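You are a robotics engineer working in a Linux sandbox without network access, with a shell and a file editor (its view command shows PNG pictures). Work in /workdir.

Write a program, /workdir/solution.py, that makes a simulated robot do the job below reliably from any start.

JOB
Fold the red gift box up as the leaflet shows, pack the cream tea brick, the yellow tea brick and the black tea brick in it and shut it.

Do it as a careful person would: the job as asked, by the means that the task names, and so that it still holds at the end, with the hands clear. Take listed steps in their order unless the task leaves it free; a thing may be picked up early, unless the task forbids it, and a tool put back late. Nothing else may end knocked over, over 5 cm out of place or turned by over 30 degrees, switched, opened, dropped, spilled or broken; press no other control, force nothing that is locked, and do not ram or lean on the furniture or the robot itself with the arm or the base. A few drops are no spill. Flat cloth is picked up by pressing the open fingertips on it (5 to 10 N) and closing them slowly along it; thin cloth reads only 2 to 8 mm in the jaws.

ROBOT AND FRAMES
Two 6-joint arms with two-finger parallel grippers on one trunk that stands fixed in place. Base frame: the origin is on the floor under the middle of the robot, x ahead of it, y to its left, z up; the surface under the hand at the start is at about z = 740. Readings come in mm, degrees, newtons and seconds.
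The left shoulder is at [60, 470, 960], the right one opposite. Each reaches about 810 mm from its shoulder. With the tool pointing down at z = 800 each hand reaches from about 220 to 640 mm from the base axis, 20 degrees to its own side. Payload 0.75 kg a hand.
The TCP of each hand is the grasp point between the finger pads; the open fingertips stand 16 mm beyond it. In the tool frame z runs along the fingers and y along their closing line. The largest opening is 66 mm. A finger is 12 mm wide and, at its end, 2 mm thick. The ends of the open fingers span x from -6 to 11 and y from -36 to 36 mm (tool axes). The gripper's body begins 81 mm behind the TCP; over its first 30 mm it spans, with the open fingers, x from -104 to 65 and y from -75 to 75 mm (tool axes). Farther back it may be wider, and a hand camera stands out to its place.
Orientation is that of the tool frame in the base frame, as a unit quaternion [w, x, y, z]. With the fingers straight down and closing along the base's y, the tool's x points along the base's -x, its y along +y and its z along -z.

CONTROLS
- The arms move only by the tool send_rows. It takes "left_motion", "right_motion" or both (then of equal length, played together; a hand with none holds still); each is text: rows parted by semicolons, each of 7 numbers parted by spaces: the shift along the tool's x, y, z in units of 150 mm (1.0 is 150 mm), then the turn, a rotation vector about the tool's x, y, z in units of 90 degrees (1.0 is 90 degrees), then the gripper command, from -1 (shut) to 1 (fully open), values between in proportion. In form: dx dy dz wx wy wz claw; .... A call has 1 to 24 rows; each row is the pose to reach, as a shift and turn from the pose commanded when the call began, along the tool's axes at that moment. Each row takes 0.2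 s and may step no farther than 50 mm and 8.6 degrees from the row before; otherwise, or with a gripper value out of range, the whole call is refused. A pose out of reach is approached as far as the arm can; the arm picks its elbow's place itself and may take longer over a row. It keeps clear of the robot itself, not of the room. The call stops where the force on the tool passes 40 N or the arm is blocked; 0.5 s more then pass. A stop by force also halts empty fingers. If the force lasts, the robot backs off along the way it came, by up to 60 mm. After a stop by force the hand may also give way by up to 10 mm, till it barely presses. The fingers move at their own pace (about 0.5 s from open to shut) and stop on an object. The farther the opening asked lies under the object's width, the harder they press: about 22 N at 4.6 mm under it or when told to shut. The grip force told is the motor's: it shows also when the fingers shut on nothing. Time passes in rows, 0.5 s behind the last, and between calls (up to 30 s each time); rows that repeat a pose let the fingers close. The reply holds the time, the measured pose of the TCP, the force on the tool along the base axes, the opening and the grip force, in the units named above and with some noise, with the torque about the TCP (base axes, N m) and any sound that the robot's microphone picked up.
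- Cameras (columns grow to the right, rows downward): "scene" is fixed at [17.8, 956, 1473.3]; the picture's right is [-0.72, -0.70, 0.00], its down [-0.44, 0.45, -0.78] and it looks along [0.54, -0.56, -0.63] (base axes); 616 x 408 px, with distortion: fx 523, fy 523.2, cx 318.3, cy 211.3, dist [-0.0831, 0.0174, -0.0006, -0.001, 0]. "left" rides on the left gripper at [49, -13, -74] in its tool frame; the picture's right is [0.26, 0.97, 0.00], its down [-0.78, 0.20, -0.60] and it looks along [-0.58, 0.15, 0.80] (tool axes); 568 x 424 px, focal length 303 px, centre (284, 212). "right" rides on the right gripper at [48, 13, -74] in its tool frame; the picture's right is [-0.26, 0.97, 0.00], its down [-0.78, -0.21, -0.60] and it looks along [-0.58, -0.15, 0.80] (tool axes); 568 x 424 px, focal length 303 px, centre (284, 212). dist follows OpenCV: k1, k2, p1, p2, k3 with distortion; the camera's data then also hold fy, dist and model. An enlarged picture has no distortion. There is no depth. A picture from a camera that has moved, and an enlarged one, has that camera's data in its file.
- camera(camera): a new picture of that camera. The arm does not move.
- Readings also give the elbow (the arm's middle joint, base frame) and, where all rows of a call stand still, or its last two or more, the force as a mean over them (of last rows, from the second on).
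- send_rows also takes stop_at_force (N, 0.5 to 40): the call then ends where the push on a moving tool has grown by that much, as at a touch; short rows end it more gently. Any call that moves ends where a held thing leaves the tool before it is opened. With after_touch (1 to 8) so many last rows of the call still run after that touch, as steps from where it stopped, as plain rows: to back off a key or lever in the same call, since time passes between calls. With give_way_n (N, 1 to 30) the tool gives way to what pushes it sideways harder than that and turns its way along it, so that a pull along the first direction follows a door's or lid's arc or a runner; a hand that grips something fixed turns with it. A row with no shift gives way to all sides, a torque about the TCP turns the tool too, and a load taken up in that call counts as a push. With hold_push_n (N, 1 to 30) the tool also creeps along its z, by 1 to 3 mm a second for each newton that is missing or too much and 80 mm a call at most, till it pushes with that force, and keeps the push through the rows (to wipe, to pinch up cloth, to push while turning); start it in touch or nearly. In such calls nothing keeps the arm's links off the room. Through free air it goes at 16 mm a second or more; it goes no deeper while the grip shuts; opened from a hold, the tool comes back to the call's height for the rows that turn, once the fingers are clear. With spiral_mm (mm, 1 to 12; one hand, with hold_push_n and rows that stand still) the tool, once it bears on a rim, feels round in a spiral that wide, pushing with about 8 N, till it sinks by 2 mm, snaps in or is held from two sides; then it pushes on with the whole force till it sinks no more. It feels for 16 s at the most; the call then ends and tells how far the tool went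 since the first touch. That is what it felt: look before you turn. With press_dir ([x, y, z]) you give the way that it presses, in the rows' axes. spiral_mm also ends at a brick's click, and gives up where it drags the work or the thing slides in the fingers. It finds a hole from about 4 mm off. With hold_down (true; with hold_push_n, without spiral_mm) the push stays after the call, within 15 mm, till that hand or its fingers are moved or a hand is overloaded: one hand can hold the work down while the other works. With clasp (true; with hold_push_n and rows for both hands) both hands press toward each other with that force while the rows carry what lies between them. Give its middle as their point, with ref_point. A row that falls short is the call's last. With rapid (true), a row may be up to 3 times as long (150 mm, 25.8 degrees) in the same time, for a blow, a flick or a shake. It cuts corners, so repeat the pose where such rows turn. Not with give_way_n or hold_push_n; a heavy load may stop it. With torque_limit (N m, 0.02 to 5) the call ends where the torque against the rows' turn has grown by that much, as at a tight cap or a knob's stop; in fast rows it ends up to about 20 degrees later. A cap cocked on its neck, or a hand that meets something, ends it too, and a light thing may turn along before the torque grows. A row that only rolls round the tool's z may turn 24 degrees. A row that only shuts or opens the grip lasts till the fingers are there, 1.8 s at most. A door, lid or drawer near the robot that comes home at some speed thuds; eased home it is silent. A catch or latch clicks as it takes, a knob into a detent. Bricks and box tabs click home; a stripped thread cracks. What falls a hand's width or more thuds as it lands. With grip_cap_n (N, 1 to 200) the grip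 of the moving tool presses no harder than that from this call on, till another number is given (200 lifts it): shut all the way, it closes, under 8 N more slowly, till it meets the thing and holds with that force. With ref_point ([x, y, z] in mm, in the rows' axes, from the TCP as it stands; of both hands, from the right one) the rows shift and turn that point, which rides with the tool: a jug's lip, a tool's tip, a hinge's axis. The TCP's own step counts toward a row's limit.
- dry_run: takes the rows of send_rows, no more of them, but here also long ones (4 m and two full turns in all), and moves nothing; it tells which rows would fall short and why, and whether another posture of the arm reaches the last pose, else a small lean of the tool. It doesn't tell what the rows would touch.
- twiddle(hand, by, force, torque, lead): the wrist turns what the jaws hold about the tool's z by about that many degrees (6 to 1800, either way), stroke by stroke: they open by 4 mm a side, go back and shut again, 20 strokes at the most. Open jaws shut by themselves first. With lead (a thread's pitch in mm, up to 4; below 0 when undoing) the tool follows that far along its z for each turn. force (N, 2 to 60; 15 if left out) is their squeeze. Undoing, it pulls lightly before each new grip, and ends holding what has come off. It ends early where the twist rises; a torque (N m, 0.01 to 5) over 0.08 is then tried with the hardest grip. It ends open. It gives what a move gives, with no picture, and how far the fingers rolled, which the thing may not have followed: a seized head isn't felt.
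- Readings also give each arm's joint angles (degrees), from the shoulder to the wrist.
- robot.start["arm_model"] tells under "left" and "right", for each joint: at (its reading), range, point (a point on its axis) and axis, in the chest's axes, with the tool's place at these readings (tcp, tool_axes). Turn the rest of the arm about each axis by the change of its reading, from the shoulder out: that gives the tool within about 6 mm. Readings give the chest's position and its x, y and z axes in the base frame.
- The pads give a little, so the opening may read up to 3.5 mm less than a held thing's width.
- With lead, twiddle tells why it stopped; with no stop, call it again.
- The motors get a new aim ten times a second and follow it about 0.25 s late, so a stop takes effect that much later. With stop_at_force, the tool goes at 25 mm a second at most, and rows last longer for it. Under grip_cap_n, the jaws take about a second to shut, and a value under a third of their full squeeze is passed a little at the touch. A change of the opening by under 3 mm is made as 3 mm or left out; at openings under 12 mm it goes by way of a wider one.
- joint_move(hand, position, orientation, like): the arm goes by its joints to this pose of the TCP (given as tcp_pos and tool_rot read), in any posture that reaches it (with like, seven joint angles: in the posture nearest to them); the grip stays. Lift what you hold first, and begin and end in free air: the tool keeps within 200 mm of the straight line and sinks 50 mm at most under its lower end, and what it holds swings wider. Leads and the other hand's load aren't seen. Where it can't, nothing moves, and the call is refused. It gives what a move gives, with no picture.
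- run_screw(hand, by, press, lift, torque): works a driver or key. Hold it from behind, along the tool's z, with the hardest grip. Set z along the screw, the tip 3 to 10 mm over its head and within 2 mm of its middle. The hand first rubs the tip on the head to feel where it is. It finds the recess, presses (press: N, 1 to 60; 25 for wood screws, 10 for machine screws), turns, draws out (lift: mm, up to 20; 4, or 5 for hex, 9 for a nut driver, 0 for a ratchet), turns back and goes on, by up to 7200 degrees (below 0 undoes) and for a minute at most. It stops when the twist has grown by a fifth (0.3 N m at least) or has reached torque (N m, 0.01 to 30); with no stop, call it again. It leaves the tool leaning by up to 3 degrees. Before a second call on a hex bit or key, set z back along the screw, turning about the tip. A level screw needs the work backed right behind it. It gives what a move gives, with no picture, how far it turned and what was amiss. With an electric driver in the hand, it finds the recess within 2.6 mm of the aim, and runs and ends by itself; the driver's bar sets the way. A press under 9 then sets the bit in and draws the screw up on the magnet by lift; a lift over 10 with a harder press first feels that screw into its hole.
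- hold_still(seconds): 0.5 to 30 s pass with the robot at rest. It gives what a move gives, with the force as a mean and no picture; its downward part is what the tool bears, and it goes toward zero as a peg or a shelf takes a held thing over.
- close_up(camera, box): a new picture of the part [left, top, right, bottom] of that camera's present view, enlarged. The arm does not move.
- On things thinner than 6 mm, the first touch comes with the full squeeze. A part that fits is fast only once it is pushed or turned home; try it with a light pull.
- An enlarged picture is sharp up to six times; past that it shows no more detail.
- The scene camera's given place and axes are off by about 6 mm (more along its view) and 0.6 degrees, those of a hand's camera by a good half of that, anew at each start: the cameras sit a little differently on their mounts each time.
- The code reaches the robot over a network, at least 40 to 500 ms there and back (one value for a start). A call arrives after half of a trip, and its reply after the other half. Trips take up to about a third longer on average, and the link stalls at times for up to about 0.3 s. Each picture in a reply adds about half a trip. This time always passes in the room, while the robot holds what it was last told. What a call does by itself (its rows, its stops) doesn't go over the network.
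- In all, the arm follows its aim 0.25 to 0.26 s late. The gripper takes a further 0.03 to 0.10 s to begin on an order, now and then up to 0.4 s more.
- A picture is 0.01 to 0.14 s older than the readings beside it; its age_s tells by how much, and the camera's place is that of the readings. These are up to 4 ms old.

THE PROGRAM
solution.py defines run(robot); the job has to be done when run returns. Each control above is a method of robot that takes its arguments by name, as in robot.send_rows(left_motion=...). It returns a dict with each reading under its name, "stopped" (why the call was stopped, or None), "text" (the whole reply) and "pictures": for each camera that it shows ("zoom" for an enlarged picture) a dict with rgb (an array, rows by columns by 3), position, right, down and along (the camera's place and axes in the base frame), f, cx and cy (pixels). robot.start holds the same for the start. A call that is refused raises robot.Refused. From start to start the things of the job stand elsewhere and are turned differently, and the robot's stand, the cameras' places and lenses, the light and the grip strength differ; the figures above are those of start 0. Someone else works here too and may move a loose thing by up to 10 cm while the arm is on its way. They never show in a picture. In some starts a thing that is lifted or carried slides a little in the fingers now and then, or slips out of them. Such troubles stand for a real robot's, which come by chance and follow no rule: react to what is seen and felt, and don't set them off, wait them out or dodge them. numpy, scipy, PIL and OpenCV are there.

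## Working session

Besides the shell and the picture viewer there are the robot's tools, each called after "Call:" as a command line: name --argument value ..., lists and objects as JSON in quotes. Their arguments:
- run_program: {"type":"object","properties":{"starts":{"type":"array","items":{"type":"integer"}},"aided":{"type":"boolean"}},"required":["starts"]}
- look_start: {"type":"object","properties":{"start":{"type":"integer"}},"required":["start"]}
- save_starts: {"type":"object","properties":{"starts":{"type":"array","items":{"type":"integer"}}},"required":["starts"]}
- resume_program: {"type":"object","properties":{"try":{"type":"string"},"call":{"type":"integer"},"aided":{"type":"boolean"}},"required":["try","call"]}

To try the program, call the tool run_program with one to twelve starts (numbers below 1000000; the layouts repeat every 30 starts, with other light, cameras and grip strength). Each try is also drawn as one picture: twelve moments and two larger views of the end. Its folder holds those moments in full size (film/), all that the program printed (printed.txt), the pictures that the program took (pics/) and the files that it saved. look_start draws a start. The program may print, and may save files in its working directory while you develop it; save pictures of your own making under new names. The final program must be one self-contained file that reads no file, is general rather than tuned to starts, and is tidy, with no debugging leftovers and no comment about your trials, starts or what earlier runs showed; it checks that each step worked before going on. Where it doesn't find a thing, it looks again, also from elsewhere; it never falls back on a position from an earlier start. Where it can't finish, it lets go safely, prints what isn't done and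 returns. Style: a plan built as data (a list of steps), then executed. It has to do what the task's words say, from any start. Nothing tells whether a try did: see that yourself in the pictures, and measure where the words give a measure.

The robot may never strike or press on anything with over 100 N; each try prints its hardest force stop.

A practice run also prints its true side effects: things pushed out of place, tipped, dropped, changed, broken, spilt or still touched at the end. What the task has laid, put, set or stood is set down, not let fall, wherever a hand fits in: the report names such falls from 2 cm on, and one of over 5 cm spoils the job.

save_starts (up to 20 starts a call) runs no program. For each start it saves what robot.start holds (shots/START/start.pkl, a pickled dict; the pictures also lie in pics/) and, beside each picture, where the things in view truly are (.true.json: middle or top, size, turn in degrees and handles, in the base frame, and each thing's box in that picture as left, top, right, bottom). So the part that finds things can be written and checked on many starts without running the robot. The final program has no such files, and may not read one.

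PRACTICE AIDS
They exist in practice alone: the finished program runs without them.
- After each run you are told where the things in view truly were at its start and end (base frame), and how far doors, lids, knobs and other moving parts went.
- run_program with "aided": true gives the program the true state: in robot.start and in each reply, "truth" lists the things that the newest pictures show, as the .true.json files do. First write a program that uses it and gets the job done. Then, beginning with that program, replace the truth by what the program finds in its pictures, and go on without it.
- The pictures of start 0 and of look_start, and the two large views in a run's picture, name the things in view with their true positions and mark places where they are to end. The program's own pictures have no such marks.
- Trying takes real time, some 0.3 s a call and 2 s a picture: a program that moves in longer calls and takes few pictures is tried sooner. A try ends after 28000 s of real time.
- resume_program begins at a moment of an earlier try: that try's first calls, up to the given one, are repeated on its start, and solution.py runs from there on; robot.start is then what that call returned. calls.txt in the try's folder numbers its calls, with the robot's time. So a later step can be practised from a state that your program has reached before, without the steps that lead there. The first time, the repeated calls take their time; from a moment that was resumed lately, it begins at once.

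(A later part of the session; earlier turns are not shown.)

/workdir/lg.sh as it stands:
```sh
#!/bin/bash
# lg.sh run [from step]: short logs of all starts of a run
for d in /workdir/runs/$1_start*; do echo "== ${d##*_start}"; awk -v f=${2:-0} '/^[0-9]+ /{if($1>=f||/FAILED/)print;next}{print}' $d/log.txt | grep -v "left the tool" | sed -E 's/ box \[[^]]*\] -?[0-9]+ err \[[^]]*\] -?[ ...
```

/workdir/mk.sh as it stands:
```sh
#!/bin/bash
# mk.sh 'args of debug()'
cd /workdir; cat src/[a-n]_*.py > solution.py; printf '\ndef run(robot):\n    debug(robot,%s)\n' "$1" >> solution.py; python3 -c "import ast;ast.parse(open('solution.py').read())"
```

```bash
cd /workdir && ./lg.sh 116 14 | grep -v allows; awk '/== 17 /,0' runs/116_start88/trace.txt | grep -v -E "tour|see_box|read_box|refind|allows|swing|seek_box|take_of" | cut -c1-170 | head -100
```

```text
== 41
14 square right back ear [563 960s] rbe=93(93)
15 start front wall [620 1059s] front=7(6)
16 bend inner wall [650 1112s] top=53(53)
   [690] send<seat_tabs<lock_front ['heard: click, click']
17 lock front wall [709 1209s] front=89(89) top=89(89) inner=90(91) rs=90(91) rfe=90(89) ls=91(92) lfe=90(90)
== 84
14 square right back ear [579 882s] rs=79(80) rbe=101(102)
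15 start front wall [658 1005s] front=7(6)
16 bend inner wall [688 1053s] top=50(52)
   [714] send<follow<roll_over ['stopped in row 2 (right hand): force on tool passed its limit at 46 N (the readings are from after stop); commanded p
!! lock front wall: stopped in row 2 (right hand): force on tool passed its limit at 46 N (the readings are from after stop); commanded pose is now me
   [805] send<seat_tabs<lock_front ['heard: click, click']
17 lock front wall [823 1277s] front=89(89) top=87(89) inner=92(91) rs=89(89) rfe=90(90) ls=89(89) lfe=90(90)
== 88
14 square right back ear [549 919s] rbe=93(94)
15 start front wall [628 1045s] front=7(6)
16 bend inner wall [658 1096s] top=50(51)
   [686] send<follow<roll_over ['stopped in row 2 (right hand): force on tool passed its limit at 40 N (the readings are from after stop); commanded p
!! lock front wall: stopped in row 2 (right hand): force on tool passed its limit at 40 N (the readings are from after stop); commanded pose is now me
   [772] send<seat_tabs<lock_front ['heard: click, click']
17 lock front wall [791 1320s] front=89(89) top=85(89) inner=94(91) rs=89(89) rfe=90(89) ls=89(90) lfe=90(90)
== 17 lock the front wall
660 1103s send<travel<approach l[-2 24 14] lag[2 0 1] w0.0 F[-9 6 6 26] | 
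   look l 11/16 [-1.7 -0.3  0. ] d0.007
662 1105s send<hold<roll_over l[-1 25 3] lag[1 -1 -2] w0.0 F[-7 10 23 26] | x=402 y=21 z=741
664 1110s send<travel<approach l[0 24 2] lag[0 0 -1] w0.0 F[-8 8 24 26] r[ 0 -120 43] lag[0 1 -1] w66.0 F[4 2 4 0] | 
   look r 76/81 [-0.4  2.6  0.7] d0.005
666 1111s send<slide_in<roll_over l[0 26 2] lag[0 0 -1] w0.0 F[-7 8 24 26] r[ -1 -120 19] lag[1 1 3] w66.0 F[2 2 5 0] | 
667 1112s send<slide_in<roll_over l[0 26 3] lag[0 0 -1] w0.0 F[-7 7 23 25] r[ -1 -119 19] lag[1 2 2] w66.0 F[-8 -7 4 0] | x=403
668 1113s send<slide_in<roll_over l[0 26 3] lag[0 0 -1] w0.0 F[-7 7 23 26] r[ -1 -114 21] lag[1 1 2] w66.0 F[-8 -6 4 0] | 
669 1115s send<slide_in<roll_over l[0 26 3] lag[0 0 -1] w0.0 F[-7 7 25 25] r[-2 -78 21] lag[2 2 2] w66.0 F[-9 -8 5 0] | 
670 1118s send<roll_over<lock_front l[0 25 2] lag[0 0 -1] w0.0 F[-7 9 22 26] r[ 1 -44 61] lag[-1 1 -0] w66.0 F[-9 -13 2 0] | front=79 rs=72 rfe=88 ls=76 lfe=86
671 1120s send<follow<roll_over l[0 25 2] lag[0 0 -1] w0.0 F[-6 9 22 26] r[ 1 -49 60] lag[-1 0 -0] w66.0 F[2 0 4 0] | front=81 top=47 rfe=89
672 1122s send<follow<roll_over l[0 25 2] lag[0 0 -1] w0.0 F[-9 9 23 26] r[0 -52 54] lag[0 0 0] w50.6 F[0 -3 4 1] | front=82 top=48 rfe=92 lfe=90
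673 1123s send<follow<roll_over l[0 25 3] lag[0 0 -2] w0.0 F[-9 9 24 26] r[-1 -61 55] lag[1 1 -2] w47.5 F[-2 -3 -6 0] | front=71 top=57 rfe=83 lfe=84
674 1125s send<follow<roll_over l[0 25 2] lag[0 1 -1] w0.0 F[-4 9 23 26] r[-1 -56 49] lag[1 -1 -1] w44.7 F[-2 -4 -4 1] | front=75 top=68 inner=3 rs=74 rfe=92 lfe=89
675 1128s send<follow<roll_over l[0 25 2] lag[0 1 -1] w0.0 F[-2 8 22 26] r[0 -54 43] lag[0 -1 -1] w39.4 F[-10 -9 8 1] | front=76 top=83 inner=6 rs=81 rfe=102 ls=83 lfe=96
676 1129s send<follow<roll_over l[0 25 2] lag[0 1 -1] w0.0 F[-6 9 24 26] r[0 -49 39] lag[0 2 3] w42.5 F[-10 -11 6 1] | front=84 rs=84 rfe=112 ls=85 lfe=105
677 1130s send<follow<roll_over l[0 25 2] lag[0 1 -1] w0.0 F[-5 8 24 26] r[0 -47 39] lag[0 0 3] w42.2 F[-2 -3 6 0] | rfe=113
678 1131s send<follow<roll_over l[0 25 2] lag[0 1 -1] w0.0 F[-5 8 23 26] r[ 0 -47 39] lag[0 0 3] w42.5 F[-2 -5 3 0] | 
679 1132s send<follow<roll_over l[0 25 2] lag[0 1 -1] w0.0 F[1 4 23 26] r[0 -47 37] lag[0 1 0] w39.6 F[-9 -11 7 1] | front=85 top=91 rs=90 rfe=111 ls=90 lfe=102
680 1133s send<follow<roll_over l[0 25 2] lag[0 1 -1] w0.0 F[-1 5 22 26] r[ 0 -47 36] lag[0 1 -5] w37.4 F[-13 -17 14 3] | top=94 inner=9 rs=92 rfe=109 ls=91 lfe=99
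681 1134s send<follow<roll_over l[0 25 2] lag[0 1 -1] w0.0 F[0 5 23 25] r[ 0 -47 36] lag[0 1 -5] w37.4 F[-15 -20 18 2] | lfe=94
682 1135s send<follow<roll_over l[0 25 2] lag[0 1 -1] w0.0 F[-3 9 22 26] r[ 0 -47 36] lag[0 0 -5] w37.4 F[-9 -15 19 2] | lfe=93
683 1138s send<withdraw<roll_over l[0 113 96] lag[0 0 2] w0.0 F[9 -5 -6 26] | top=92 inner=10 ls=89 lfe=90 x=404 y=22
684 1139s send<follow<roll_over r[ 3 -41 38] lag[-3 -4 -10] w37.4 F[-13 -19 20 2] | inner=12 x=406 y=25
685 1140s send<follow<roll_over r[ 3 -41 38] lag[-3 -4 -10] w37.2 F[0 -1 24 2] | front=86 top=91
686 1141s send<follow<roll_over r[ 3 -41 39] lag[-3 -5 -18] w37.2 F[4 5 4 10] | top=90 inner=14 rfe=108
687 1142s anchor<follow<roll_over l[-1 114 96] lag[0 0 0] w0.0 F[0 0 -1 26] | 
688 1143s anchor<follow<roll_over r[ 3 -41 39] lag[0 0 -0] w37.2 F[0 1 0 9] | z=742
689 1144s send<loosen<let_go r[ 3 -41 40] lag[0 0 -1] w66.0 F[0 1 -1 0] | front=89 inner=7 rs=90 rfe=103 x=407 y=30 z=741
690 1146s send<withdraw<back_off r[ 3 -44 108] lag[-1 1 1] w66.0 F[-3 -2 -7 0] | front=50 top=51 inner=1 rs=77 rfe=77 ls=82 lfe=80 x=406 y=46 z=742
691 1147s send<rise<let_go r[ 2 -45 189] lag[0 2 1] w66.0 F[-16 -19 -7 0] | 
692 1149s send<withdraw<back_off l[-1 160 147] lag[0 1 1] w0.0 F[9 -4 -4 26] | 
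693 1150s send<rise<let_go l[-1 161 190] lag[0 0 0] w0.0 F[0 -1 -6 25] | 
   read True 16.4s misfits ['right front ear']
710 1197s send<travel<approach l[-106 0 62] lag[2 0 -1] w25.5 F[1 -2 3 0] | 
   look l 80/91 [-0.2 -1.9  0.9] d0.010
712 1199s send<pinch_edge<bring l[-106 1 27] lag[1 -1 -0] w25.5 F[0 -3 4 0] | 
713 1200s send<pinch<pinch_edge l[-105 1 27] lag[0 -1 0] w1.8 F[-1 4 6 33] | front=48 x=405 y=45 z=741 yaw=-1
714 1202s send<bring l[-106 -25 27] lag[0 -1 1] w1.8 F[-5 13 3 33] | ls=83 x=404 y=21 z=742 yaw=0
715 1204s send<release<bring l[-105 1 27] lag[0 -1 1] w17.8 F[-3 7 2 0] | ls=82 y=20
716 1205s send<withdraw<release l[-110 1 67] lag[0 -1 1] w17.8 F[1 1 -7 0] | 
717 1207s send<rise<bring l[-112 0 141] lag[2 0 2] w17.8 F[0 0 -6 0] | 
   read True 5.4s misfits ['right front ear']
733 1235s send<travel<approach l[-2 25 14] lag[2 -1 1] w0.0 F[-7 6 5 26] | 
   look l 12/13 [-1.2 -1.   0.3] d0.009
735 1236s send<hold<roll_over l[-2 24 2] lag[2 0 -1] w0.0 F[-10 10 23 26] | x=405 y=18 z=741
737 1241s send<travel<approach l[-2 24 2] lag[2 0 -1] w0.0 F[-4 6 21 26] r[0 -87 61] lag[0 0 -1] w66.0 F[3 1 3 0] | 
   look r 73/75 [-0.8  1.7  0.6] d0.018
739 1243s send<slide_in<roll_over l[-2 25 2] lag[2 0 -1] w0.0 F[-2 6 24 26] r[-2 -89 38] lag[2 1 2] w66.0 F[3 2 4 0] | 
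740 1244s send<slide_in<roll_over l[-2 25 2] lag[2 0 -1] w0.0 F[-3 5 23 26] r[-1 -86 38] lag[1 2 1] w66.0 F[-8 -7 4 0] | x=406
741 1245s send<slide_in<roll_over l[-2 25 2] lag[2 0 -1] w0.0 F[-3 5 22 26] r[-2 -83 39] lag[2 2 2] w66.0 F[-9 -8 4 0] | y=17
742 1246s send<slide_in<roll_over l[-2 25 2] lag[2 0 -1] w0.0 F[-3 6 22 25] r[-1 -74 39] lag[1 2 1] w66.0 F[-8 -8 5 0] | 
743 1248s send<roll_over<lock_front l[-2 25 2] lag[2 0 -1] w0.0 F[-8 10 23 26] r[ 0 -43 62] lag[0 1 -1] w66.0 F[-10 -13 3 0] | front=82 top=49 rs=73 rfe=90 ls=79 lfe=88
744 1250s send<follow<roll_over l[-2 25 2] lag[2 1 -1] w0.0 F[-8 10 22 25] r[ 0 -49 61] lag[0 0 -0] w66.0 F[3 0 2 0] | front=83 top=47
745 1251s send<follow<roll_over l[-2 24 2] lag[2 1 -1] w0.0 F[-6 11 23 26] r[ 1 -52 55] lag[-1 0 -1] w50.6 F[3 1 3 1] | front=84 top=46 rfe=93 lfe=89
746 1253s send<follow<roll_over l[-1 24 2] lag[1 1 -1] w0.0 F[-9 10 24 26] r[-2 -60 54] lag[2 0 -1] w47.7 F[-2 -4 -5 0] | front=73 top=57 rfe=84 lfe=85
747 1255s send<follow<roll_over l[-1 24 2] lag[1 1 -1] w0.0 F[-3 6 21 26] r[-2 -57 49] lag[2 -1 -1] w44.9 F[-3 -4 -5 0] | front=77 top=67 inner=3 rs=74 rfe=93 lfe=88
748 1256s send<follow<roll_over l[-1 24 2] lag[1 1 -1] w0.0 F[-4 6 22 26] r[-1 -54 42] lag[1 -1 -0] w39.6 F[-11 -8 6 1] | front=78 top=83 inner=6 rs=82 rfe=102 ls=85 lfe=
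749 1258s send<follow<roll_over l[-1 24 2] lag[1 1 -1] w0.0 F[-3 6 23 26] r[0 -49 39] lag[0 2 3] w42.7 F[-11 -11 6 0] | front=85 rs=85 rfe=111 ls=86 lfe=102
750 1259s send<follow<roll_over l[-1 24 2] lag[1 1 -1] w0.0 F[-4 6 22 25] r[0 -49 39] lag[0 2 3] w42.7 F[-6 -7 6 0] | 
751 1260s send<follow<roll_over l[-1 24 2] lag[1 1 -1] w0.0 F[-6 7 21 26] r[0 -48 39] lag[0 1 3] w42.7 F[-9 -11 4 0] | 
752 1261s send<follow<roll_over l[-1 24 2] lag[1 1 -1] w0.0 F[-6 7 24 26] r[ 1 -45 37] lag[-1 -1 -0] w39.8 F[-11 -11 5 0] | front=88 top=88 rs=90 ls=89 lfe=101
753 1262s send<follow<roll_over l[-1 24 2] lag[1 1 -1] w0.0 F[-7 5 22 26] r[ 1 -47 36] lag[-1 0 -5] w37.0 F[-11 -15 12 1] | front=88 top=92 inner=9 rs=92 rfe=107 ls=90 lf
754 1263s send<follow<roll_over l[-1 24 2] lag[1 1 -1] w0.0 F[-3 5 21 26] r[ 1 -46 36] lag[-1 0 -5] w37.0 F[-10 -13 16 1] | ls=89 lfe=91
755 1264s send<follow<roll_over l[-1 24 2] lag[1 1 -1] w0.0 F[-2 5 23 26] r[ 1 -46 36] lag[-1 0 -4] w37.0 F[-5 -7 17 0] | inner=10
756 1267s send<withdraw<roll_over l[0 112 97] lag[0 0 1] w0.0 F[9 -6 -6 26] | top=91 inner=11 rfe=106 lfe=90
757 1268s send<follow<roll_over r[ 2 -43 37] lag[-2 -2 -9] w39.2 F[-14 -19 21 0] | inner=12 x=408 y=22
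758 1269s send<follow<roll_over r[ 2 -43 37] lag[-2 -2 -9] w39.4 F[-9 -13 23 0] | top=90 inner=14
759 1270s send<follow<roll_over r[ 3 -41 38] lag[-3 -5 -17] w35.9 F[-16 -21 27 8] | top=88 inner=17 rfe=105
760 1271s send<follow<roll_over r[ 3 -41 37] lag[-3 -5 -16] w35.9 F[-12 -16 27 8] | front=88 top=88 inner=19
761 1272s send<follow<roll_over r[-1 -53 4] lag[1 4 9] w27.1 F[5 8 11 6] | front=90 top=98 inner=58 rs=90 rfe=90 x=407 y=14
762 1272s send<follow<roll_over r[-2 -54 0] lag[2 5 13] w26.8 F[1 2 9 4] | y=13
763 1275s send<follow<roll_over r[-1 -49 7] lag[1 -1 0] w26.8 F[-9 -13 3 5] | top=91 inner=67 back=2 x=408 y=20 z=744 tilt=2
764 1278s send<squeeze_wall<lock_front r[-1 -50 7] lag[1 0 -0] w8.8 F[-14 -18 4 33] | top=70 inner=110 rs=88 ls=88 y=27 z=745 tilt=3
765 1280s send<squeeze_wall<lock_front r[-1 -61 4] lag[1 2 3] w8.6 F[14 18 -6 13] | back=0 x=407 y=24 tilt=0
766 1284s send<seat_tabs<lock_front l[-138 82 120] lag[ 44 -138 -58] w0.0 F[4 -9 -4 26] | x=408
767 1287s send<seat_tabs<lock_front l[-94 -55 62] lag[1 -1 -1] w0.0 F[-3 10 4 26] | z=746
   look l 47/53 [-4.   1.9 -1.5] d0.002
769 1288s send<seat_tabs<lock_front l[-88 -60 55] lag[1 0 1] w0.0 F[-5 11 3 25] | 
770 1290s send<seat_tabs<lock_front l[-87 -61 48] lag[0 1 2] w0.0 F[-1 0 6 26] | top=71 inner=109 x=410 y=23 z=747 yaw=-1 tilt=3
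771 1291s send<seat_tabs<lock_front l[-87 -60 47] lag[0 0 3] w0.0 F[0 -2 13 26] | top=73 inner=107
772 1292s send<seat_tabs<lock_front l[-87 -59 46] lag[0 -1 4] w0.0 F[-2 2 20 26] | top=80 inner=100
773 1293s send<seat_tabs<lock_front l[-87 -59 46] lag[0 -1 4] w0.0 F[0 1 22 26] | 
774 1295s send<seat_tabs<lock_front r[-3 -60 8] lag[0 3 -1] w23.5 F[-4 -6 -5 0] | top=85 inner=94 x=408 y=24 z=742 tilt=0
775 1297s send<withdraw<seat_tabs l[-125 -38 115] lag[0 0 2] w0.0 F[ 4 -12 -5 26] | x=405 y=29 z=741 yaw=-2
776 1298s send<withdraw<seat_tabs r[-2 -59 66] lag[-1 2 1] w23.5 F[-2 -4 -6 0] | z=742
777 1299s send<rise<part r[-1 -58 101] lag[-2 1 1] w23.5 F[-2 -3 -7 0] | 
   read True 1.8s misfits []
```

```bash
cd /workdir && f(){ awk '/== 17 /,0' runs/$1/trace.txt | grep -E "roll_over" | grep -v -E "slide_in|hold<" | sed -E 's/send<(follow<)?roll_over(<lock_front)? //; s/l\[[^]]*\] lag\[[^]]*\] w0.0 F\[[^]]*\] //' | cut -c1-150 | head -$2; }; f 116_start41 24; echo; f 116_start84 44; ./lg.sh 116 7 | grep -v -E "allows|send<|!!" | cut -c1-110
```

```text
662 1135s r[ 2 -46 58] lag[-2 3 2] w66.1 F[-10 -13 1 2] | front=79 rs=76 rfe=87 ls=77 lfe=86
663 1137s r[ 2 -50 60] lag[-2 1 0] w65.8 F[1 -2 4 1] | front=86 top=49 rfe=94 lfe=94
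664 1138s r[ 1 -52 55] lag[-1 0 -1] w50.8 F[0 -2 5 1] | front=88 top=48 rfe=97 lfe=97
665 1140s r[-2 -60 51] lag[2 -1 1] w47.9 F[0 -3 -8 0] | front=76 top=59 rfe=86 lfe=86
666 1142s r[-1 -55 48] lag[1 -2 -1] w44.8 F[0 -2 -5 0] | front=81 top=67 inner=3 rs=79 rfe=94 ls=79 lfe=94
667 1144s r[-1 -54 44] lag[1 -1 -2] w39.2 F[-9 -9 6 1] | front=80 top=84 inner=6 rs=85 rfe=96 ls=85 lfe=96
668 1145s r[-1 -49 39] lag[1 2 3] w42.3 F[-10 -10 6 0] | front=87 top=85 rs=87 rfe=105 ls=87 lfe=104
669 1146s r[-1 -48 39] lag[1 1 3] w42.3 F[-9 -11 4 0] | 
670 1147s r[-1 -47 40] lag[1 1 2] w42.3 F[-4 -5 6 0] | rfe=102 lfe=102
671 1149s r[0 -46 36] lag[0 0 1] w39.5 F[-9 -11 5 0] | front=89 top=94 inner=7 rs=91 rfe=98 ls=91 lfe=98
672 1150s r[0 -47 33] lag[0 1 -1] w36.8 F[-10 -12 9 1] | top=97 inner=13 rfe=94 lfe=96
673 1153s send<withdraw<roll_over | rfe=91
674 1154s r[ 1 -45 30] lag[-1 -1 -3] w38.5 F[-2 -2 11 6] | inner=19 rfe=90 lfe=94
675 1156s r[ 2 -47 21] lag[-2 0 0] w33.6 F[-11 -14 8 1] | top=98 inner=38 lfe=92
676 1157s r[ 1 -51 11] lag[-1 2 2] w26.6 F[-3 -4 0 4] | inner=56 lfe=90 z=742
677 1158s anchor<follow<roll_over | 
678 1159s anchor<follow<roll_over r[ 1 -51 12] lag[0 0 -0] w26.6 F[8 10 -1 4] | y=29
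679 1160s r[0 -50 12] lag[0 1 2] w26.6 F[11 13 -3 4] | x=409 y=30
680 1162s r[ 2 -49 12] lag[-2 -1 -5] w26.9 F[-14 -20 6 5] | inner=60 x=410 y=33 z=741
681 1162s r[ 2 -48 12] lag[-2 -1 -5] w26.9 F[-11 -17 7 5] | top=98 x=411 y=34

700 1074s r[0 -47 58] lag[1 4 3] w66.0 F[-10 -13 2 0] | front=78 rs=73 rfe=86 ls=74 lfe=86 x=415
701 1076s r[ 1 -50 60] lag[-1 1 1] w66.0 F[2 -1 3 0] | front=83 top=46 rfe=92 lfe=91
702 1077s r[ 0 -54 55] lag[0 1 -1] w50.7 F[2 -2 4 1] | front=85 top=45 rfe=94 lfe=93
703 1078s r[-3 -60 52] lag[3 0 1] w47.8 F[-2 -3 -8 0] | front=75 top=55 rfe=84 lfe=85
704 1080s r[-2 -57 48] lag[2 -1 -1] w44.9 F[-1 -3 -5 0] | front=80 top=63 inner=3 rs=74 rfe=95 ls=76 lfe=93 y=20
705 1082s r[-1 -53 44] lag[1 -2 -2] w39.4 F[-11 -10 6 1] | front=82 top=77 inner=5 rs=80 rfe=104 ls=82 lfe=100
706 1083s r[-1 -48 40] lag[1 1 2] w42.4 F[-11 -11 5 0] | front=88 rs=83 rfe=112 ls=84 lfe=108 x=416
707 1085s r[0 -46 34] lag[0 0 2] w39.8 F[-9 -9 7 1] | front=90 top=88 inner=7 rs=91 ls=90
708 1086s r[0 -47 35] lag[0 0 -3] w37.4 F[-14 -17 13 2] | top=91 inner=9 rs=92 rfe=109 ls=91 lfe=105
709 1088s send<withdraw<roll_over | ls=89 lfe=92 y=21
710 1090s r[ 3 -43 36] lag[-2 -2 -9] w36.8 F[-14 -17 18 0] | top=90 inner=11 x=418 y=24
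711 1090s r[ 3 -43 36] lag[-3 -2 -8] w36.7 F[-15 -18 20 0] | rfe=108 lfe=90
712 1092s r[ 3 -42 36] lag[-3 -4 -15] w36.1 F[-16 -21 26 6] | top=88 inner=15 y=25
713 1092s r[ 3 -42 36] lag[-3 -4 -15] w36.1 F[-7 -9 28 7] | rfe=107
714 1094s r[ 4 -42 36] lag[-4 -7 -23] w45.6 F[-3 -4 4 0] | top=86 inner=17 x=419 y=29
715 1094s anchor<follow<roll_over | top=87 inner=16 y=25
716 1095s anchor<follow<roll_over r[ 3 -42 37] lag[0 0 -0] w36.4 F[9 11 2 2] | inner=14
771 1204s r[ 1 -42 64] lag[-1 0 -4] w66.0 F[-9 -12 5 0] | front=82 top=49 rs=74 rfe=91 ls=78 lfe=89
772 1206s r[ 5 -46 73] lag[-5 -3 -12] w65.0 F[3 -1 10 0] | front=89 top=46 rfe=100 lfe=97
773 1207s r[ 5 -47 72] lag[-5 -2 -12] w64.2 F[0 -4 15 0] | 
774 1208s r[ 5 -47 72] lag[-5 -2 -12] w63.8 F[7 0 18 0] | 
775 1209s r[-7 -56 39] lag[7 3 15] w50.6 F[4 2 6 2] | front=76 top=69 inner=8 rs=77 rfe=92 ls=80 lfe=88 y=17
776 1210s r[-7 -56 39] lag[7 3 15] w50.4 F[2 1 1 1] | 
777 1211s r[-6 -56 40] lag[6 3 14] w50.1 F[5 3 -3 0] | 
778 1212s r[ 1 -60 59] lag[-1 -1 -6] w47.3 F[-1 -3 -9 0] | front=77 top=50 inner=5 rfe=86 lfe=87
779 1213s r[ 1 -60 58] lag[-1 -1 -5] w47.3 F[-3 -5 -5 1] | x=414
780 1214s r[ 1 -59 59] lag[-1 -2 -6] w47.3 F[-1 -4 -3 0] | front=79
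781 1216s r[ 0 -59 47] lag[0 2 1] w44.5 F[0 -3 -5 1] | front=74 top=68 inner=7 rfe=88
782 1218s r[ 1 -55 43] lag[-1 0 -1] w41.9 F[-7 -9 7 1] | front=78 top=78 inner=10 rs=82 rfe=96 ls=83 lfe=93
783 1219s r[ 1 -49 40] lag[-1 2 2] w41.5 F[-8 -10 5 0] | front=84 top=79 rs=84 rfe=104 ls=85 lfe=101
784 1220s r[ 1 -49 40] lag[-1 2 2] w41.5 F[-6 -11 5 0] | 
785 1220s r[ 0 -49 40] lag[0 2 2] w41.7 F[-6 -10 3 1] | 
786 1222s r[-1 -46 36] lag[1 0 1] w39.5 F[-1 -5 7 3] | front=89 top=85 rs=89 rfe=108 ls=89 lfe=105
787 1224s r[-1 -46 33] lag[1 0 -1] w37.7 F[-11 -14 11 3] | top=90 inner=14 rs=92 rfe=104 lfe=95
788 1227s send<withdraw<roll_over | lfe=92 x=413 y=18
789 1228s r[ 0 -44 34] lag[0 -2 -6] w36.9 F[-11 -16 15 2] | inner=18 rfe=103 x=414 y=20
790 1229s r[ 0 -43 33] lag[0 -2 -6] w36.7 F[-12 -17 18 1] | inner=19 lfe=91
791 1230s r[ 1 -43 31] lag[-1 -3 -10] w35.2 F[-13 -17 20 4] | top=85 inner=30 rfe=100 lfe=90 x=415 y=21
792 1231s r[ 1 -43 29] lag[-1 -3 -8] w34.5 F[-4 -7 22 2] | top=84 inner=37 rfe=99
793 1232s r[-1 -51 4] lag[1 2 10] w27.0 F[6 11 12 5] | front=90 top=98 inner=57 rs=90 rfe=90 x=414 y=17 yaw=1
794 1233s r[-1 -51 3] lag[1 2 10] w26.9 F[9 10 7 5] | 
795 1234s r[ 0 -52 7] lag[0 2 -0] w27.9 F[-14 -20 6 7] | front=89 top=96 inner=62 x=415 y=19 z=742
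== 41
7 fold left side up [335 522s] ls=83(83) lfe=-26(-26) lbe=-26(-26)
8 fold right side up [374 580s] rs=83(83) rfe=-26(-26) rbe=-26(-26)
9 turn left front ear in [407 647s] lfe=75(76)
10 turn left back ear in [439 709s] lbe=75(76)
11 square left back ear [468 772s] lbe=96(97)
12 turn right front ear in [501 839s] rfe=75(75)
13 turn right back ear in [533 902s] rbe=75(76)
14 square right back ear [563 960s] rbe=93(93)
15 start front wall [620 1059s] front=7(6)
16 bend inner wall [650 1112s] top=53(53)
17 lock front wall [709 1209s] front=89(89) top=89(89) inner=90(91) rs=90(91) rfe=90(89) ls=91(92) lfe=90(90)
== 84
7 fold left side up [356 497s] ls=81(81) lfe=-17(-17) lbe=-17(-17)
8 fold right side up [394 550s] rs=78(79) rfe=-8(-8) rbe=-8(-8)
9 turn left front ear in [426 606s] lfe=74(73)
10 turn left back ear in [457 659s] lbe=73(74)
11 square left back ear [486 712s] lbe=92(93)
12 turn right front ear in [518 769s] rfe=73(72)
13 turn right back ear in [549 823s] rbe=74(75)
14 square right back ear [579 882s] rs=79(80) rbe=101(102)
15 start front wall [658 1005s] front=7(6)
16 bend inner wall [688 1053s] top=50(52)
17 lock front wall [823 1277s] front=89(89) top=87(89) inner=92(91) rs=89(89) rfe=90(90) ls=89(89) lfe=90(90)
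== 88
7 fold left side up [325 501s] ls=82(82) lfe=-20(-20) lbe=-20(-20)
8 fold right side up [362 555s] rs=77(77) rfe=-7(-7) rbe=-7(-7)
9 turn left front ear in [395 622s] lfe=75(75)
10 turn left back ear in [427 683s] lbe=75(76)
11 square left back ear [456 747s] lbe=102(103)
12 turn right front ear in [488 806s] rfe=75(74)
13 turn right back ear in [519 862s] rbe=73(74)
14 square right back ear [549 919s] rbe=93(94)
15 start front wall [628 1045s] front=7(6)
16 bend inner wall [658 1096s] top=50(51)
17 lock front wall [791 1320s] front=89(89) top=85(89) inner=94(91) rs=89(89) rfe=90(89) ls=89(90) lfe=90(90)
```

```bash
cd /workdir && f(){ awk "/== $2 /,/== $(($2+1)) /" runs/$1/trace.txt | grep -E "sweep" | grep -v -E "slide_in|swing|rise|withdraw|take_of" | sed -E 's/send<(follow<)?sweep //' | cut -c1-175; }; f 116_start88 8; echo; f 116_start84 8; echo; f 116_start41 8; echo;  f 116_start88 7
```

```text
336 519s send<hold<sweep l[-16 -2 3] lag[1 2 -2] w0.0 F[-12 -7 23 24] | y=-2 z=741
337 521s l[-16 -2 3] lag[1 2 -2] w0.0 F[-8 -5 24 23] r[115 -2 33] lag[-2 2 5] w54.8 F[ 5 -3 -10 2] | rs=29 x=358 y=-3
338 522s l[-16 -2 3] lag[1 2 -2] w0.0 F[-8 -3 22 23] r[115 -1 35] lag[-1 1 3] w54.8 F[ 4 -5 -10 2] | rs=32
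339 524s l[-15 -2 3] lag[0 2 -2] w0.0 F[-15 -10 23 24] r[102 0 45] lag[0 0 -0] w35.4 F[4 -2 -9 2] | rs=68
340 525s l[-15 -2 3] lag[0 2 -2] w0.0 F[-14 -7 21 24] r[82 0 45] lag[0 0 -3] w23.8 F[10 -8 5 1] | rs=102
341 526s l[-15 -2 3] lag[0 2 -2] w0.0 F[-12 -5 22 24] r[83 1 44] lag[0 -1 -2] w23.8 F[10 -8 5 0] | 
342 528s l[-15 -1 2] lag[0 1 -1] w0.0 F[-11 -5 21 24] r[65 0 30] lag[-1 0 -1] w23.5 F[11 -7 9 0] | rs=136 rfe=-2 rbe=-2
343 528s l[-15 -1 2] lag[0 1 -1] w0.0 F[-10 -6 22 23] r[62 0 28] lag[-1 0 -2] w23.8 F[14 -10 15 0] | rs=141 rfe=-12 rbe=-12
344 529s l[-15 -1 2] lag[0 1 -1] w0.0 F[-15 -8 22 24] r[61 0 26] lag[0 0 -1] w23.5 F[14 -9 13 0] | rs=144 rfe=-20 rbe=-20
345 533s l[-15 -1 3] lag[0 1 -2] w0.0 F[-6 -1 24 23] r[120 0 88] lag[0 0 1] w23.5 F[-7 8 -6 0] | rs=77 rfe=-7 rbe=-7

367 514s send<hold<sweep l[-17 -3 2] lag[2 3 -1] w0.0 F[-11 -7 23 22] | x=371 y=1 z=741
368 516s l[-16 -3 2] lag[1 3 -1] w0.0 F[-9 -5 25 22] r[116 0 34] lag[-3 0 3] w55.5 F[ 3 0 -11 2] | rs=29 y=0
369 517s l[-16 -3 2] lag[1 3 -1] w0.0 F[-15 -9 24 22] r[115 -1 37] lag[-1 1 1] w55.5 F[ 2 0 -10 2] | rs=33
370 519s l[-16 -2 2] lag[1 2 -1] w0.0 F[-19 -11 24 23] r[103 0 43] lag[-1 0 1] w35.2 F[ 3 0 -11 2] | rs=68
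371 520s l[-16 -2 2] lag[1 2 -1] w0.0 F[-18 -11 23 22] r[83 0 45] lag[0 0 -3] w24.3 F[10 -8 5 1] | rs=103
372 521s l[-16 -2 2] lag[1 2 -1] w0.0 F[-9 -2 25 22] r[82 0 44] lag[1 0 -2] w24.1 F[9 -6 6 0] | rs=105
373 523s l[-15 -2 2] lag[0 2 -1] w0.0 F[-13 -6 24 22] r[63 0 32] lag[0 0 -3] w23.8 F[11 -7 10 0] | rs=136 rfe=-2 rbe=-2
374 524s l[-15 -2 2] lag[0 2 -1] w0.0 F[-12 -6 22 22] r[63 0 32] lag[1 0 -2] w23.7 F[9 -6 10 0] | rs=138 rfe=-6 rbe=-6
375 524s l[-15 -2 2] lag[0 2 -1] w0.0 F[-14 -6 25 22] r[61 0 29] lag[0 0 -3] w23.5 F[11 -10 14 0] | rs=143 rfe=-15 rbe=-15 x=372
376 525s l[-15 -2 2] lag[0 2 -1] w0.0 F[-15 -6 26 22] r[60 0 28] lag[2 0 -2] w23.5 F[9 -6 14 0] | rs=145 rfe=-23 rbe=-23
377 529s l[-15 -2 2] lag[0 2 -1] w0.0 F[-11 -6 25 22] r[121 -1 89] lag[-1 1 0] w23.9 F[-7 9 -7 0] | rs=78 rfe=-8 rbe=-8 y=-1

346 541s send<hold<sweep l[-16 -2 3] lag[1 2 -2] w0.0 F[-9 -6 24 23] | rs=12 x=367 y=3 z=741
347 543s l[-15 -2 3] lag[0 2 -2] w0.0 F[-15 -10 24 23] r[114 -1 34] lag[-1 1 4] w55.6 F[ 1 2 -13 2] | rs=29 x=368 y=2
348 544s l[-15 -2 3] lag[0 2 -2] w0.0 F[-15 -10 23 23] r[113 -1 35] lag[0 1 2] w55.6 F[ 1 2 -11 2] | rs=30
349 546s l[-15 -1 3] lag[0 1 -2] w0.0 F[-9 -7 24 23] r[103 0 43] lag[-1 0 2] w35.7 F[ 3 0 -10 2] | rs=65
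350 547s l[-15 -1 3] lag[0 1 -2] w0.0 F[-9 -6 26 23] r[103 0 43] lag[-1 0 2] w35.7 F[ 3 0 -11 2] | rs=67
351 548s l[-15 -1 3] lag[0 1 -2] w0.0 F[-9 -6 23 23] r[81 1 49] lag[1 -1 -7] w24.1 F[9 -7 5 0] | rs=107
352 549s l[-15 -1 3] lag[0 1 -2] w0.0 F[-10 -5 24 22] r[82 1 46] lag[1 -1 -4] w24.1 F[10 -7 6 1] | rs=108
353 551s l[-15 -1 3] lag[0 1 -2] w0.0 F[-9 -4 24 23] r[65 0 33] lag[-2 0 -3] w24.1 F[16 -8 13 0] | rs=140 rfe=-8 rbe=-8
354 552s l[-15 -1 3] lag[0 1 -2] w0.0 F[-13 -7 24 23] r[64 1 31] lag[0 -1 -2] w23.8 F[14 -7 14 0] | rs=143 rfe=-17 rbe=-17
355 553s l[-15 -1 2] lag[0 1 -1] w0.0 F[-13 -7 24 23] r[62 0 29] lag[-1 0 -3] w24.1 F[18 -10 20 1] | rs=147 rfe=-27 rbe=-27
356 554s l[-15 -1 2] lag[0 1 -1] w0.0 F[-14 -7 24 23] r[61 1 26] lag[0 -1 -1] w23.8 F[16 -7 18 0] | rs=152 rfe=-46 rbe=-46
357 558s l[-15 -1 3] lag[0 1 -2] w0.0 F[-12 -8 23 23] r[120 0 87] lag[0 0 3] w23.8 F[-7 9 -8 0] | rs=83 rfe=-26 rbe=-26 x=369

298 461s send<hold<sweep r[17 -3 -1] lag[-2 3 2] w0.0 F[2 2 21 25] | z=741
299 463s l[-115 -1 35] lag[1 1 3] w55.0 F[-2 0 -10 1] r[17 -3 -1] lag[-2 3 2] w0.0 F[11 -7 24 25] | ls=28
300 464s l[-114 -1 36] lag[0 1 1] w55.2 F[-3 -1 -11 2] r[17 -3 -1] lag[-2 3 2] w0.0 F[12 -6 24 25] | ls=30
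301 466s l[-103 -1 44] lag[1 1 1] w35.0 F[-4 -1 -10 2] r[17 -3 -1] lag[-2 3 2] w0.0 F[10 -4 23 25] | ls=63
302 467s l[-82 2 45] lag[-1 -2 -3] w24.6 F[-10 -7 5 1] r[17 -3 -1] lag[-2 3 2] w0.0 F[11 -5 23 25] | ls=104 y=2
303 468s l[-81 2 45] lag[-2 -2 -3] w24.6 F[-6 -4 5 1] r[17 -3 -1] lag[-2 3 2] w0.0 F[12 -5 25 25] | ls=105
304 470s l[-66 -1 30] lag[3 1 -1] w24.6 F[-15 -11 13 1] r[17 -2 -1] lag[-2 2 2] w0.0 F[5 -1 25 25] | ls=139 lfe=-7 lbe=-7
305 470s l[-65 -1 29] lag[1 1 0] w24.6 F[-14 -8 12 1] r[17 -2 -1] lag[-2 2 2] w0.0 F[10 -3 24 26] | ls=142 lfe=-16 lbe=-16
306 471s l[-64 -1 27] lag[3 1 -2] w24.9 F[-22 -12 18 2] r[17 -2 -1] lag[-2 2 2] w0.0 F[14 -5 23 24] | ls=146 lfe=-25 lbe=-24
307 472s l[-63 -1 26] lag[1 1 -0] w24.9 F[-19 -11 17 2] r[17 -2 -1] lag[-2 2 2] w0.0 F[16 -8 25 25] | ls=150 lfe=-38 lbe=-38
308 476s l[-120 0 89] lag[0 0 1] w24.2 F[7 7 -7 0] r[17 -2 -1] lag[-2 2 2] w0.0 F[11 -5 26 25] | ls=82 lfe=-20 lbe=-20 x=358
```

```bash
cd /workdir && ./mk.sh 'ck=("116.88",791),stop=21,tries=2'; ls runs/116_start88/ck_* | tr '\n' ' '
```

```text
runs/116_start88/ck_134.pkl runs/116_start88/ck_231.pkl runs/116_start88/ck_259.pkl runs/116_start88/ck_287.pkl runs/116_start88/ck_325.pkl runs/116_start88/ck_362.pkl runs/116_start88/ck_39.pkl runs/116_start88/ck_395.pkl runs/116_start88/ck_427.pkl runs/116_start88/ck_456.pkl runs/116_start88/ck_488.pkl runs/116_start88/ck_519.pkl runs/116_start88/ck_549.pkl runs/116_start88/ck_628.pkl runs/116_start88/ck_658.pkl runs/116_start88/ck_69.pkl runs/116_start88/ck_791.pkl runs/116_start88/ck_83.pkl 
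```

Call:
resume_program --try "116_start88" --call 791 --aided true

```text
start 88: the program ran to its end; ended at 1525 s after 127 calls; force stops 1, the hardest at 40 N; side effects: none; picture: runs/117_start88/film.png
truly, at the start (base frame, mm): red gift box middle [270.0, 237.0, 741.0], turned 33.0 degrees; tea brick middle [400.0, -55.0, 749.0], turned -90.0 degrees; red gift box inside top [269.0, 238.0, 743.0], turned 33.0 degrees; tea brick middle [227.0, -18.0, 749.0], turned -88.0 degrees; tea brick middle [318.0, -238.0, 749.0], turned 137.0 degrees; red gift box right side middle [375.0, 304.0, 741.0], turned to 0.0 degrees (shut 90.0, open 0.0); red gift box right front ear middle [422.0, 231.0, 741.0], turned to -0.0 degrees (shut 90.0, open 0.0); leaflet middle [606.0, 491.0, 873.0], turned -88.0 degrees; red gift box right back ear middle [329.0, 374.0, 741.0], turned to 0.0 degrees (shut 90.0, open 0.0); red gift box right lid wing middle [276.0, 438.0, 741.0], turned to 0.0 degrees (shut 90.0, open 0.0); red gift box front wall middle [316.0, 166.0, 741.0], turned to -0.0 degrees (shut 90.0, open 0.0); red gift box back wall middle [225.0, 308.0, 741.0], turned to -0.0 degrees (shut 90.0, open 0.0); red gift box wall top middle [330.0, 144.0, 741.0], turned to -0.0 degrees (shut 90.0, open 0.0); red gift box inner wall middle [344.0, 123.0, 741.0], turned to -0.0 degrees (shut 90.0, open 0.0); red gift box left front ear middle [213.0, 97.0, 741.0], turned to -0.0 degrees (shut 90.0, open 0.0); red gift box lid middle [182.0, 374.0, 741.0], turned to -0.0 degrees (shut 90.0, open 0.0)
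truly, at the end (base frame, mm): red gift box middle [504.0, 2.0, 742.0], turned 90.0 degrees; tea brick middle [489.0, -280.0, 749.0], turned 179.0 degrees; red gift box inside top [502.0, 2.0, 743.0], turned 90.0 degrees; tea brick middle [410.0, -281.0, 749.0], turned 180.0 degrees; tea brick middle [330.0, -274.0, 749.0], turned -180.0 degrees; red gift box left lid wing middle [339.0, -94.0, 763.0], turned to 88.0 degrees (shut 90.0, open 0.0); red gift box left back ear middle [450.0, -75.0, 765.0], turned to 101.1 degrees (shut 90.0, open 0.0); leaflet middle [606.0, 491.0, 873.0], turned -88.0 degrees; red gift box left side middle [503.0, -100.0, 764.0], turned to 89.0 degrees (shut 90.0, open 0.0); red gift box lid flap middle [266.0, 4.0, 753.0], turned to 0.1 degrees (shut 90.0, open 0.0); red gift box lid middle [341.0, 3.0, 746.0], turned to 5.7 degrees (shut 90.0, open 0.0); red gift box back wall middle [420.0, 3.0, 742.0], turned to -1.1 degrees (shut 90.0, open 0.0); red gift box right lid wing middle [340.0, 100.0, 763.0], turned to 90.6 degrees (shut 90.0, open 0.0); red gift box wall top middle [563.0, 1.0, 787.0], turned to 85.2 degrees (shut 90.0, open 0.0); red gift box right back ear middle [447.0, 78.0, 765.0], turned to 92.2 degrees (shut 90.0, open 0.0); red gift box inner wall middle [559.0, 1.0, 765.0], turned to 93.9 degrees (shut 90.0, open 0.0)
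truly, parts that move: red gift box right side turns from 90 (shut) to 0 (open) degrees: 0 at the start, -1.9 to 143.9 on the way, 89.9 at the end; red gift box right front ear turns from 90 (shut) to 0 (open) degrees: -0 at the start, -20.1 to 134.9 on the way, 89.6 at the end; red gift box right back ear turns from 90 (shut) to 0 (open) degrees: 0 at the start, -20 to 172 on the way, 92.2 at the end; red gift box right lid wing turns from 90 (shut) to 0 (open) degrees: 0 at the start, 0 to 172 on the way, 90.6 at the end; red gift box front wall turns from 90 (shut) to 0 (open) degrees: -0 at the start, -0 to 90.6 on the way, 89.4 at the end; red gift box back wall turns from 90 (shut) to 0 (open) degrees: -0 at the start, -1.2 to 2.8 on the way, -1.1 at the end; red gift box wall top turns from 90 (shut) to 0 (open) degrees: -0 at the start, -0 to 97.7 on the way, 85.2 at the end; red gift box inner wall turns from 90 (shut) to 0 (open) degrees: -0 at the start, -0 to 110.3 on the way, 93.9 at the end
```

```bash
cd /workdir && ls && ls snap | tail -5 && wc -l src/* && diff <(cat src/[a-k]_*.py) snap/115/solution.py && echo same
```

```text
an1.py
an2.py
an3.py
an4.py
an5.py
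an6.py
an_g.py
build.sh
dev.py
dv.py
ed.py
lg.sh
mk.sh
old
ov.py
pics
rep.py
runs
shots
sn.py
snap
solution.py
src
start0
t.sh
tmp
tr.sh
087
088
105
112
115
   112 src/a_geom.py
    90 src/b_box.py
    64 src/c_view.py
   216 src/d_fit.py
    94 src/e_arm.py
   211 src/f_belief.py
   223 src/g_rig.py
   274 src/h_look.py
   326 src/i_moves.py
   545 src/j_folds.py
   127 src/k_plan.py
   134 src/n_dbg.py
  2416 total
same
```

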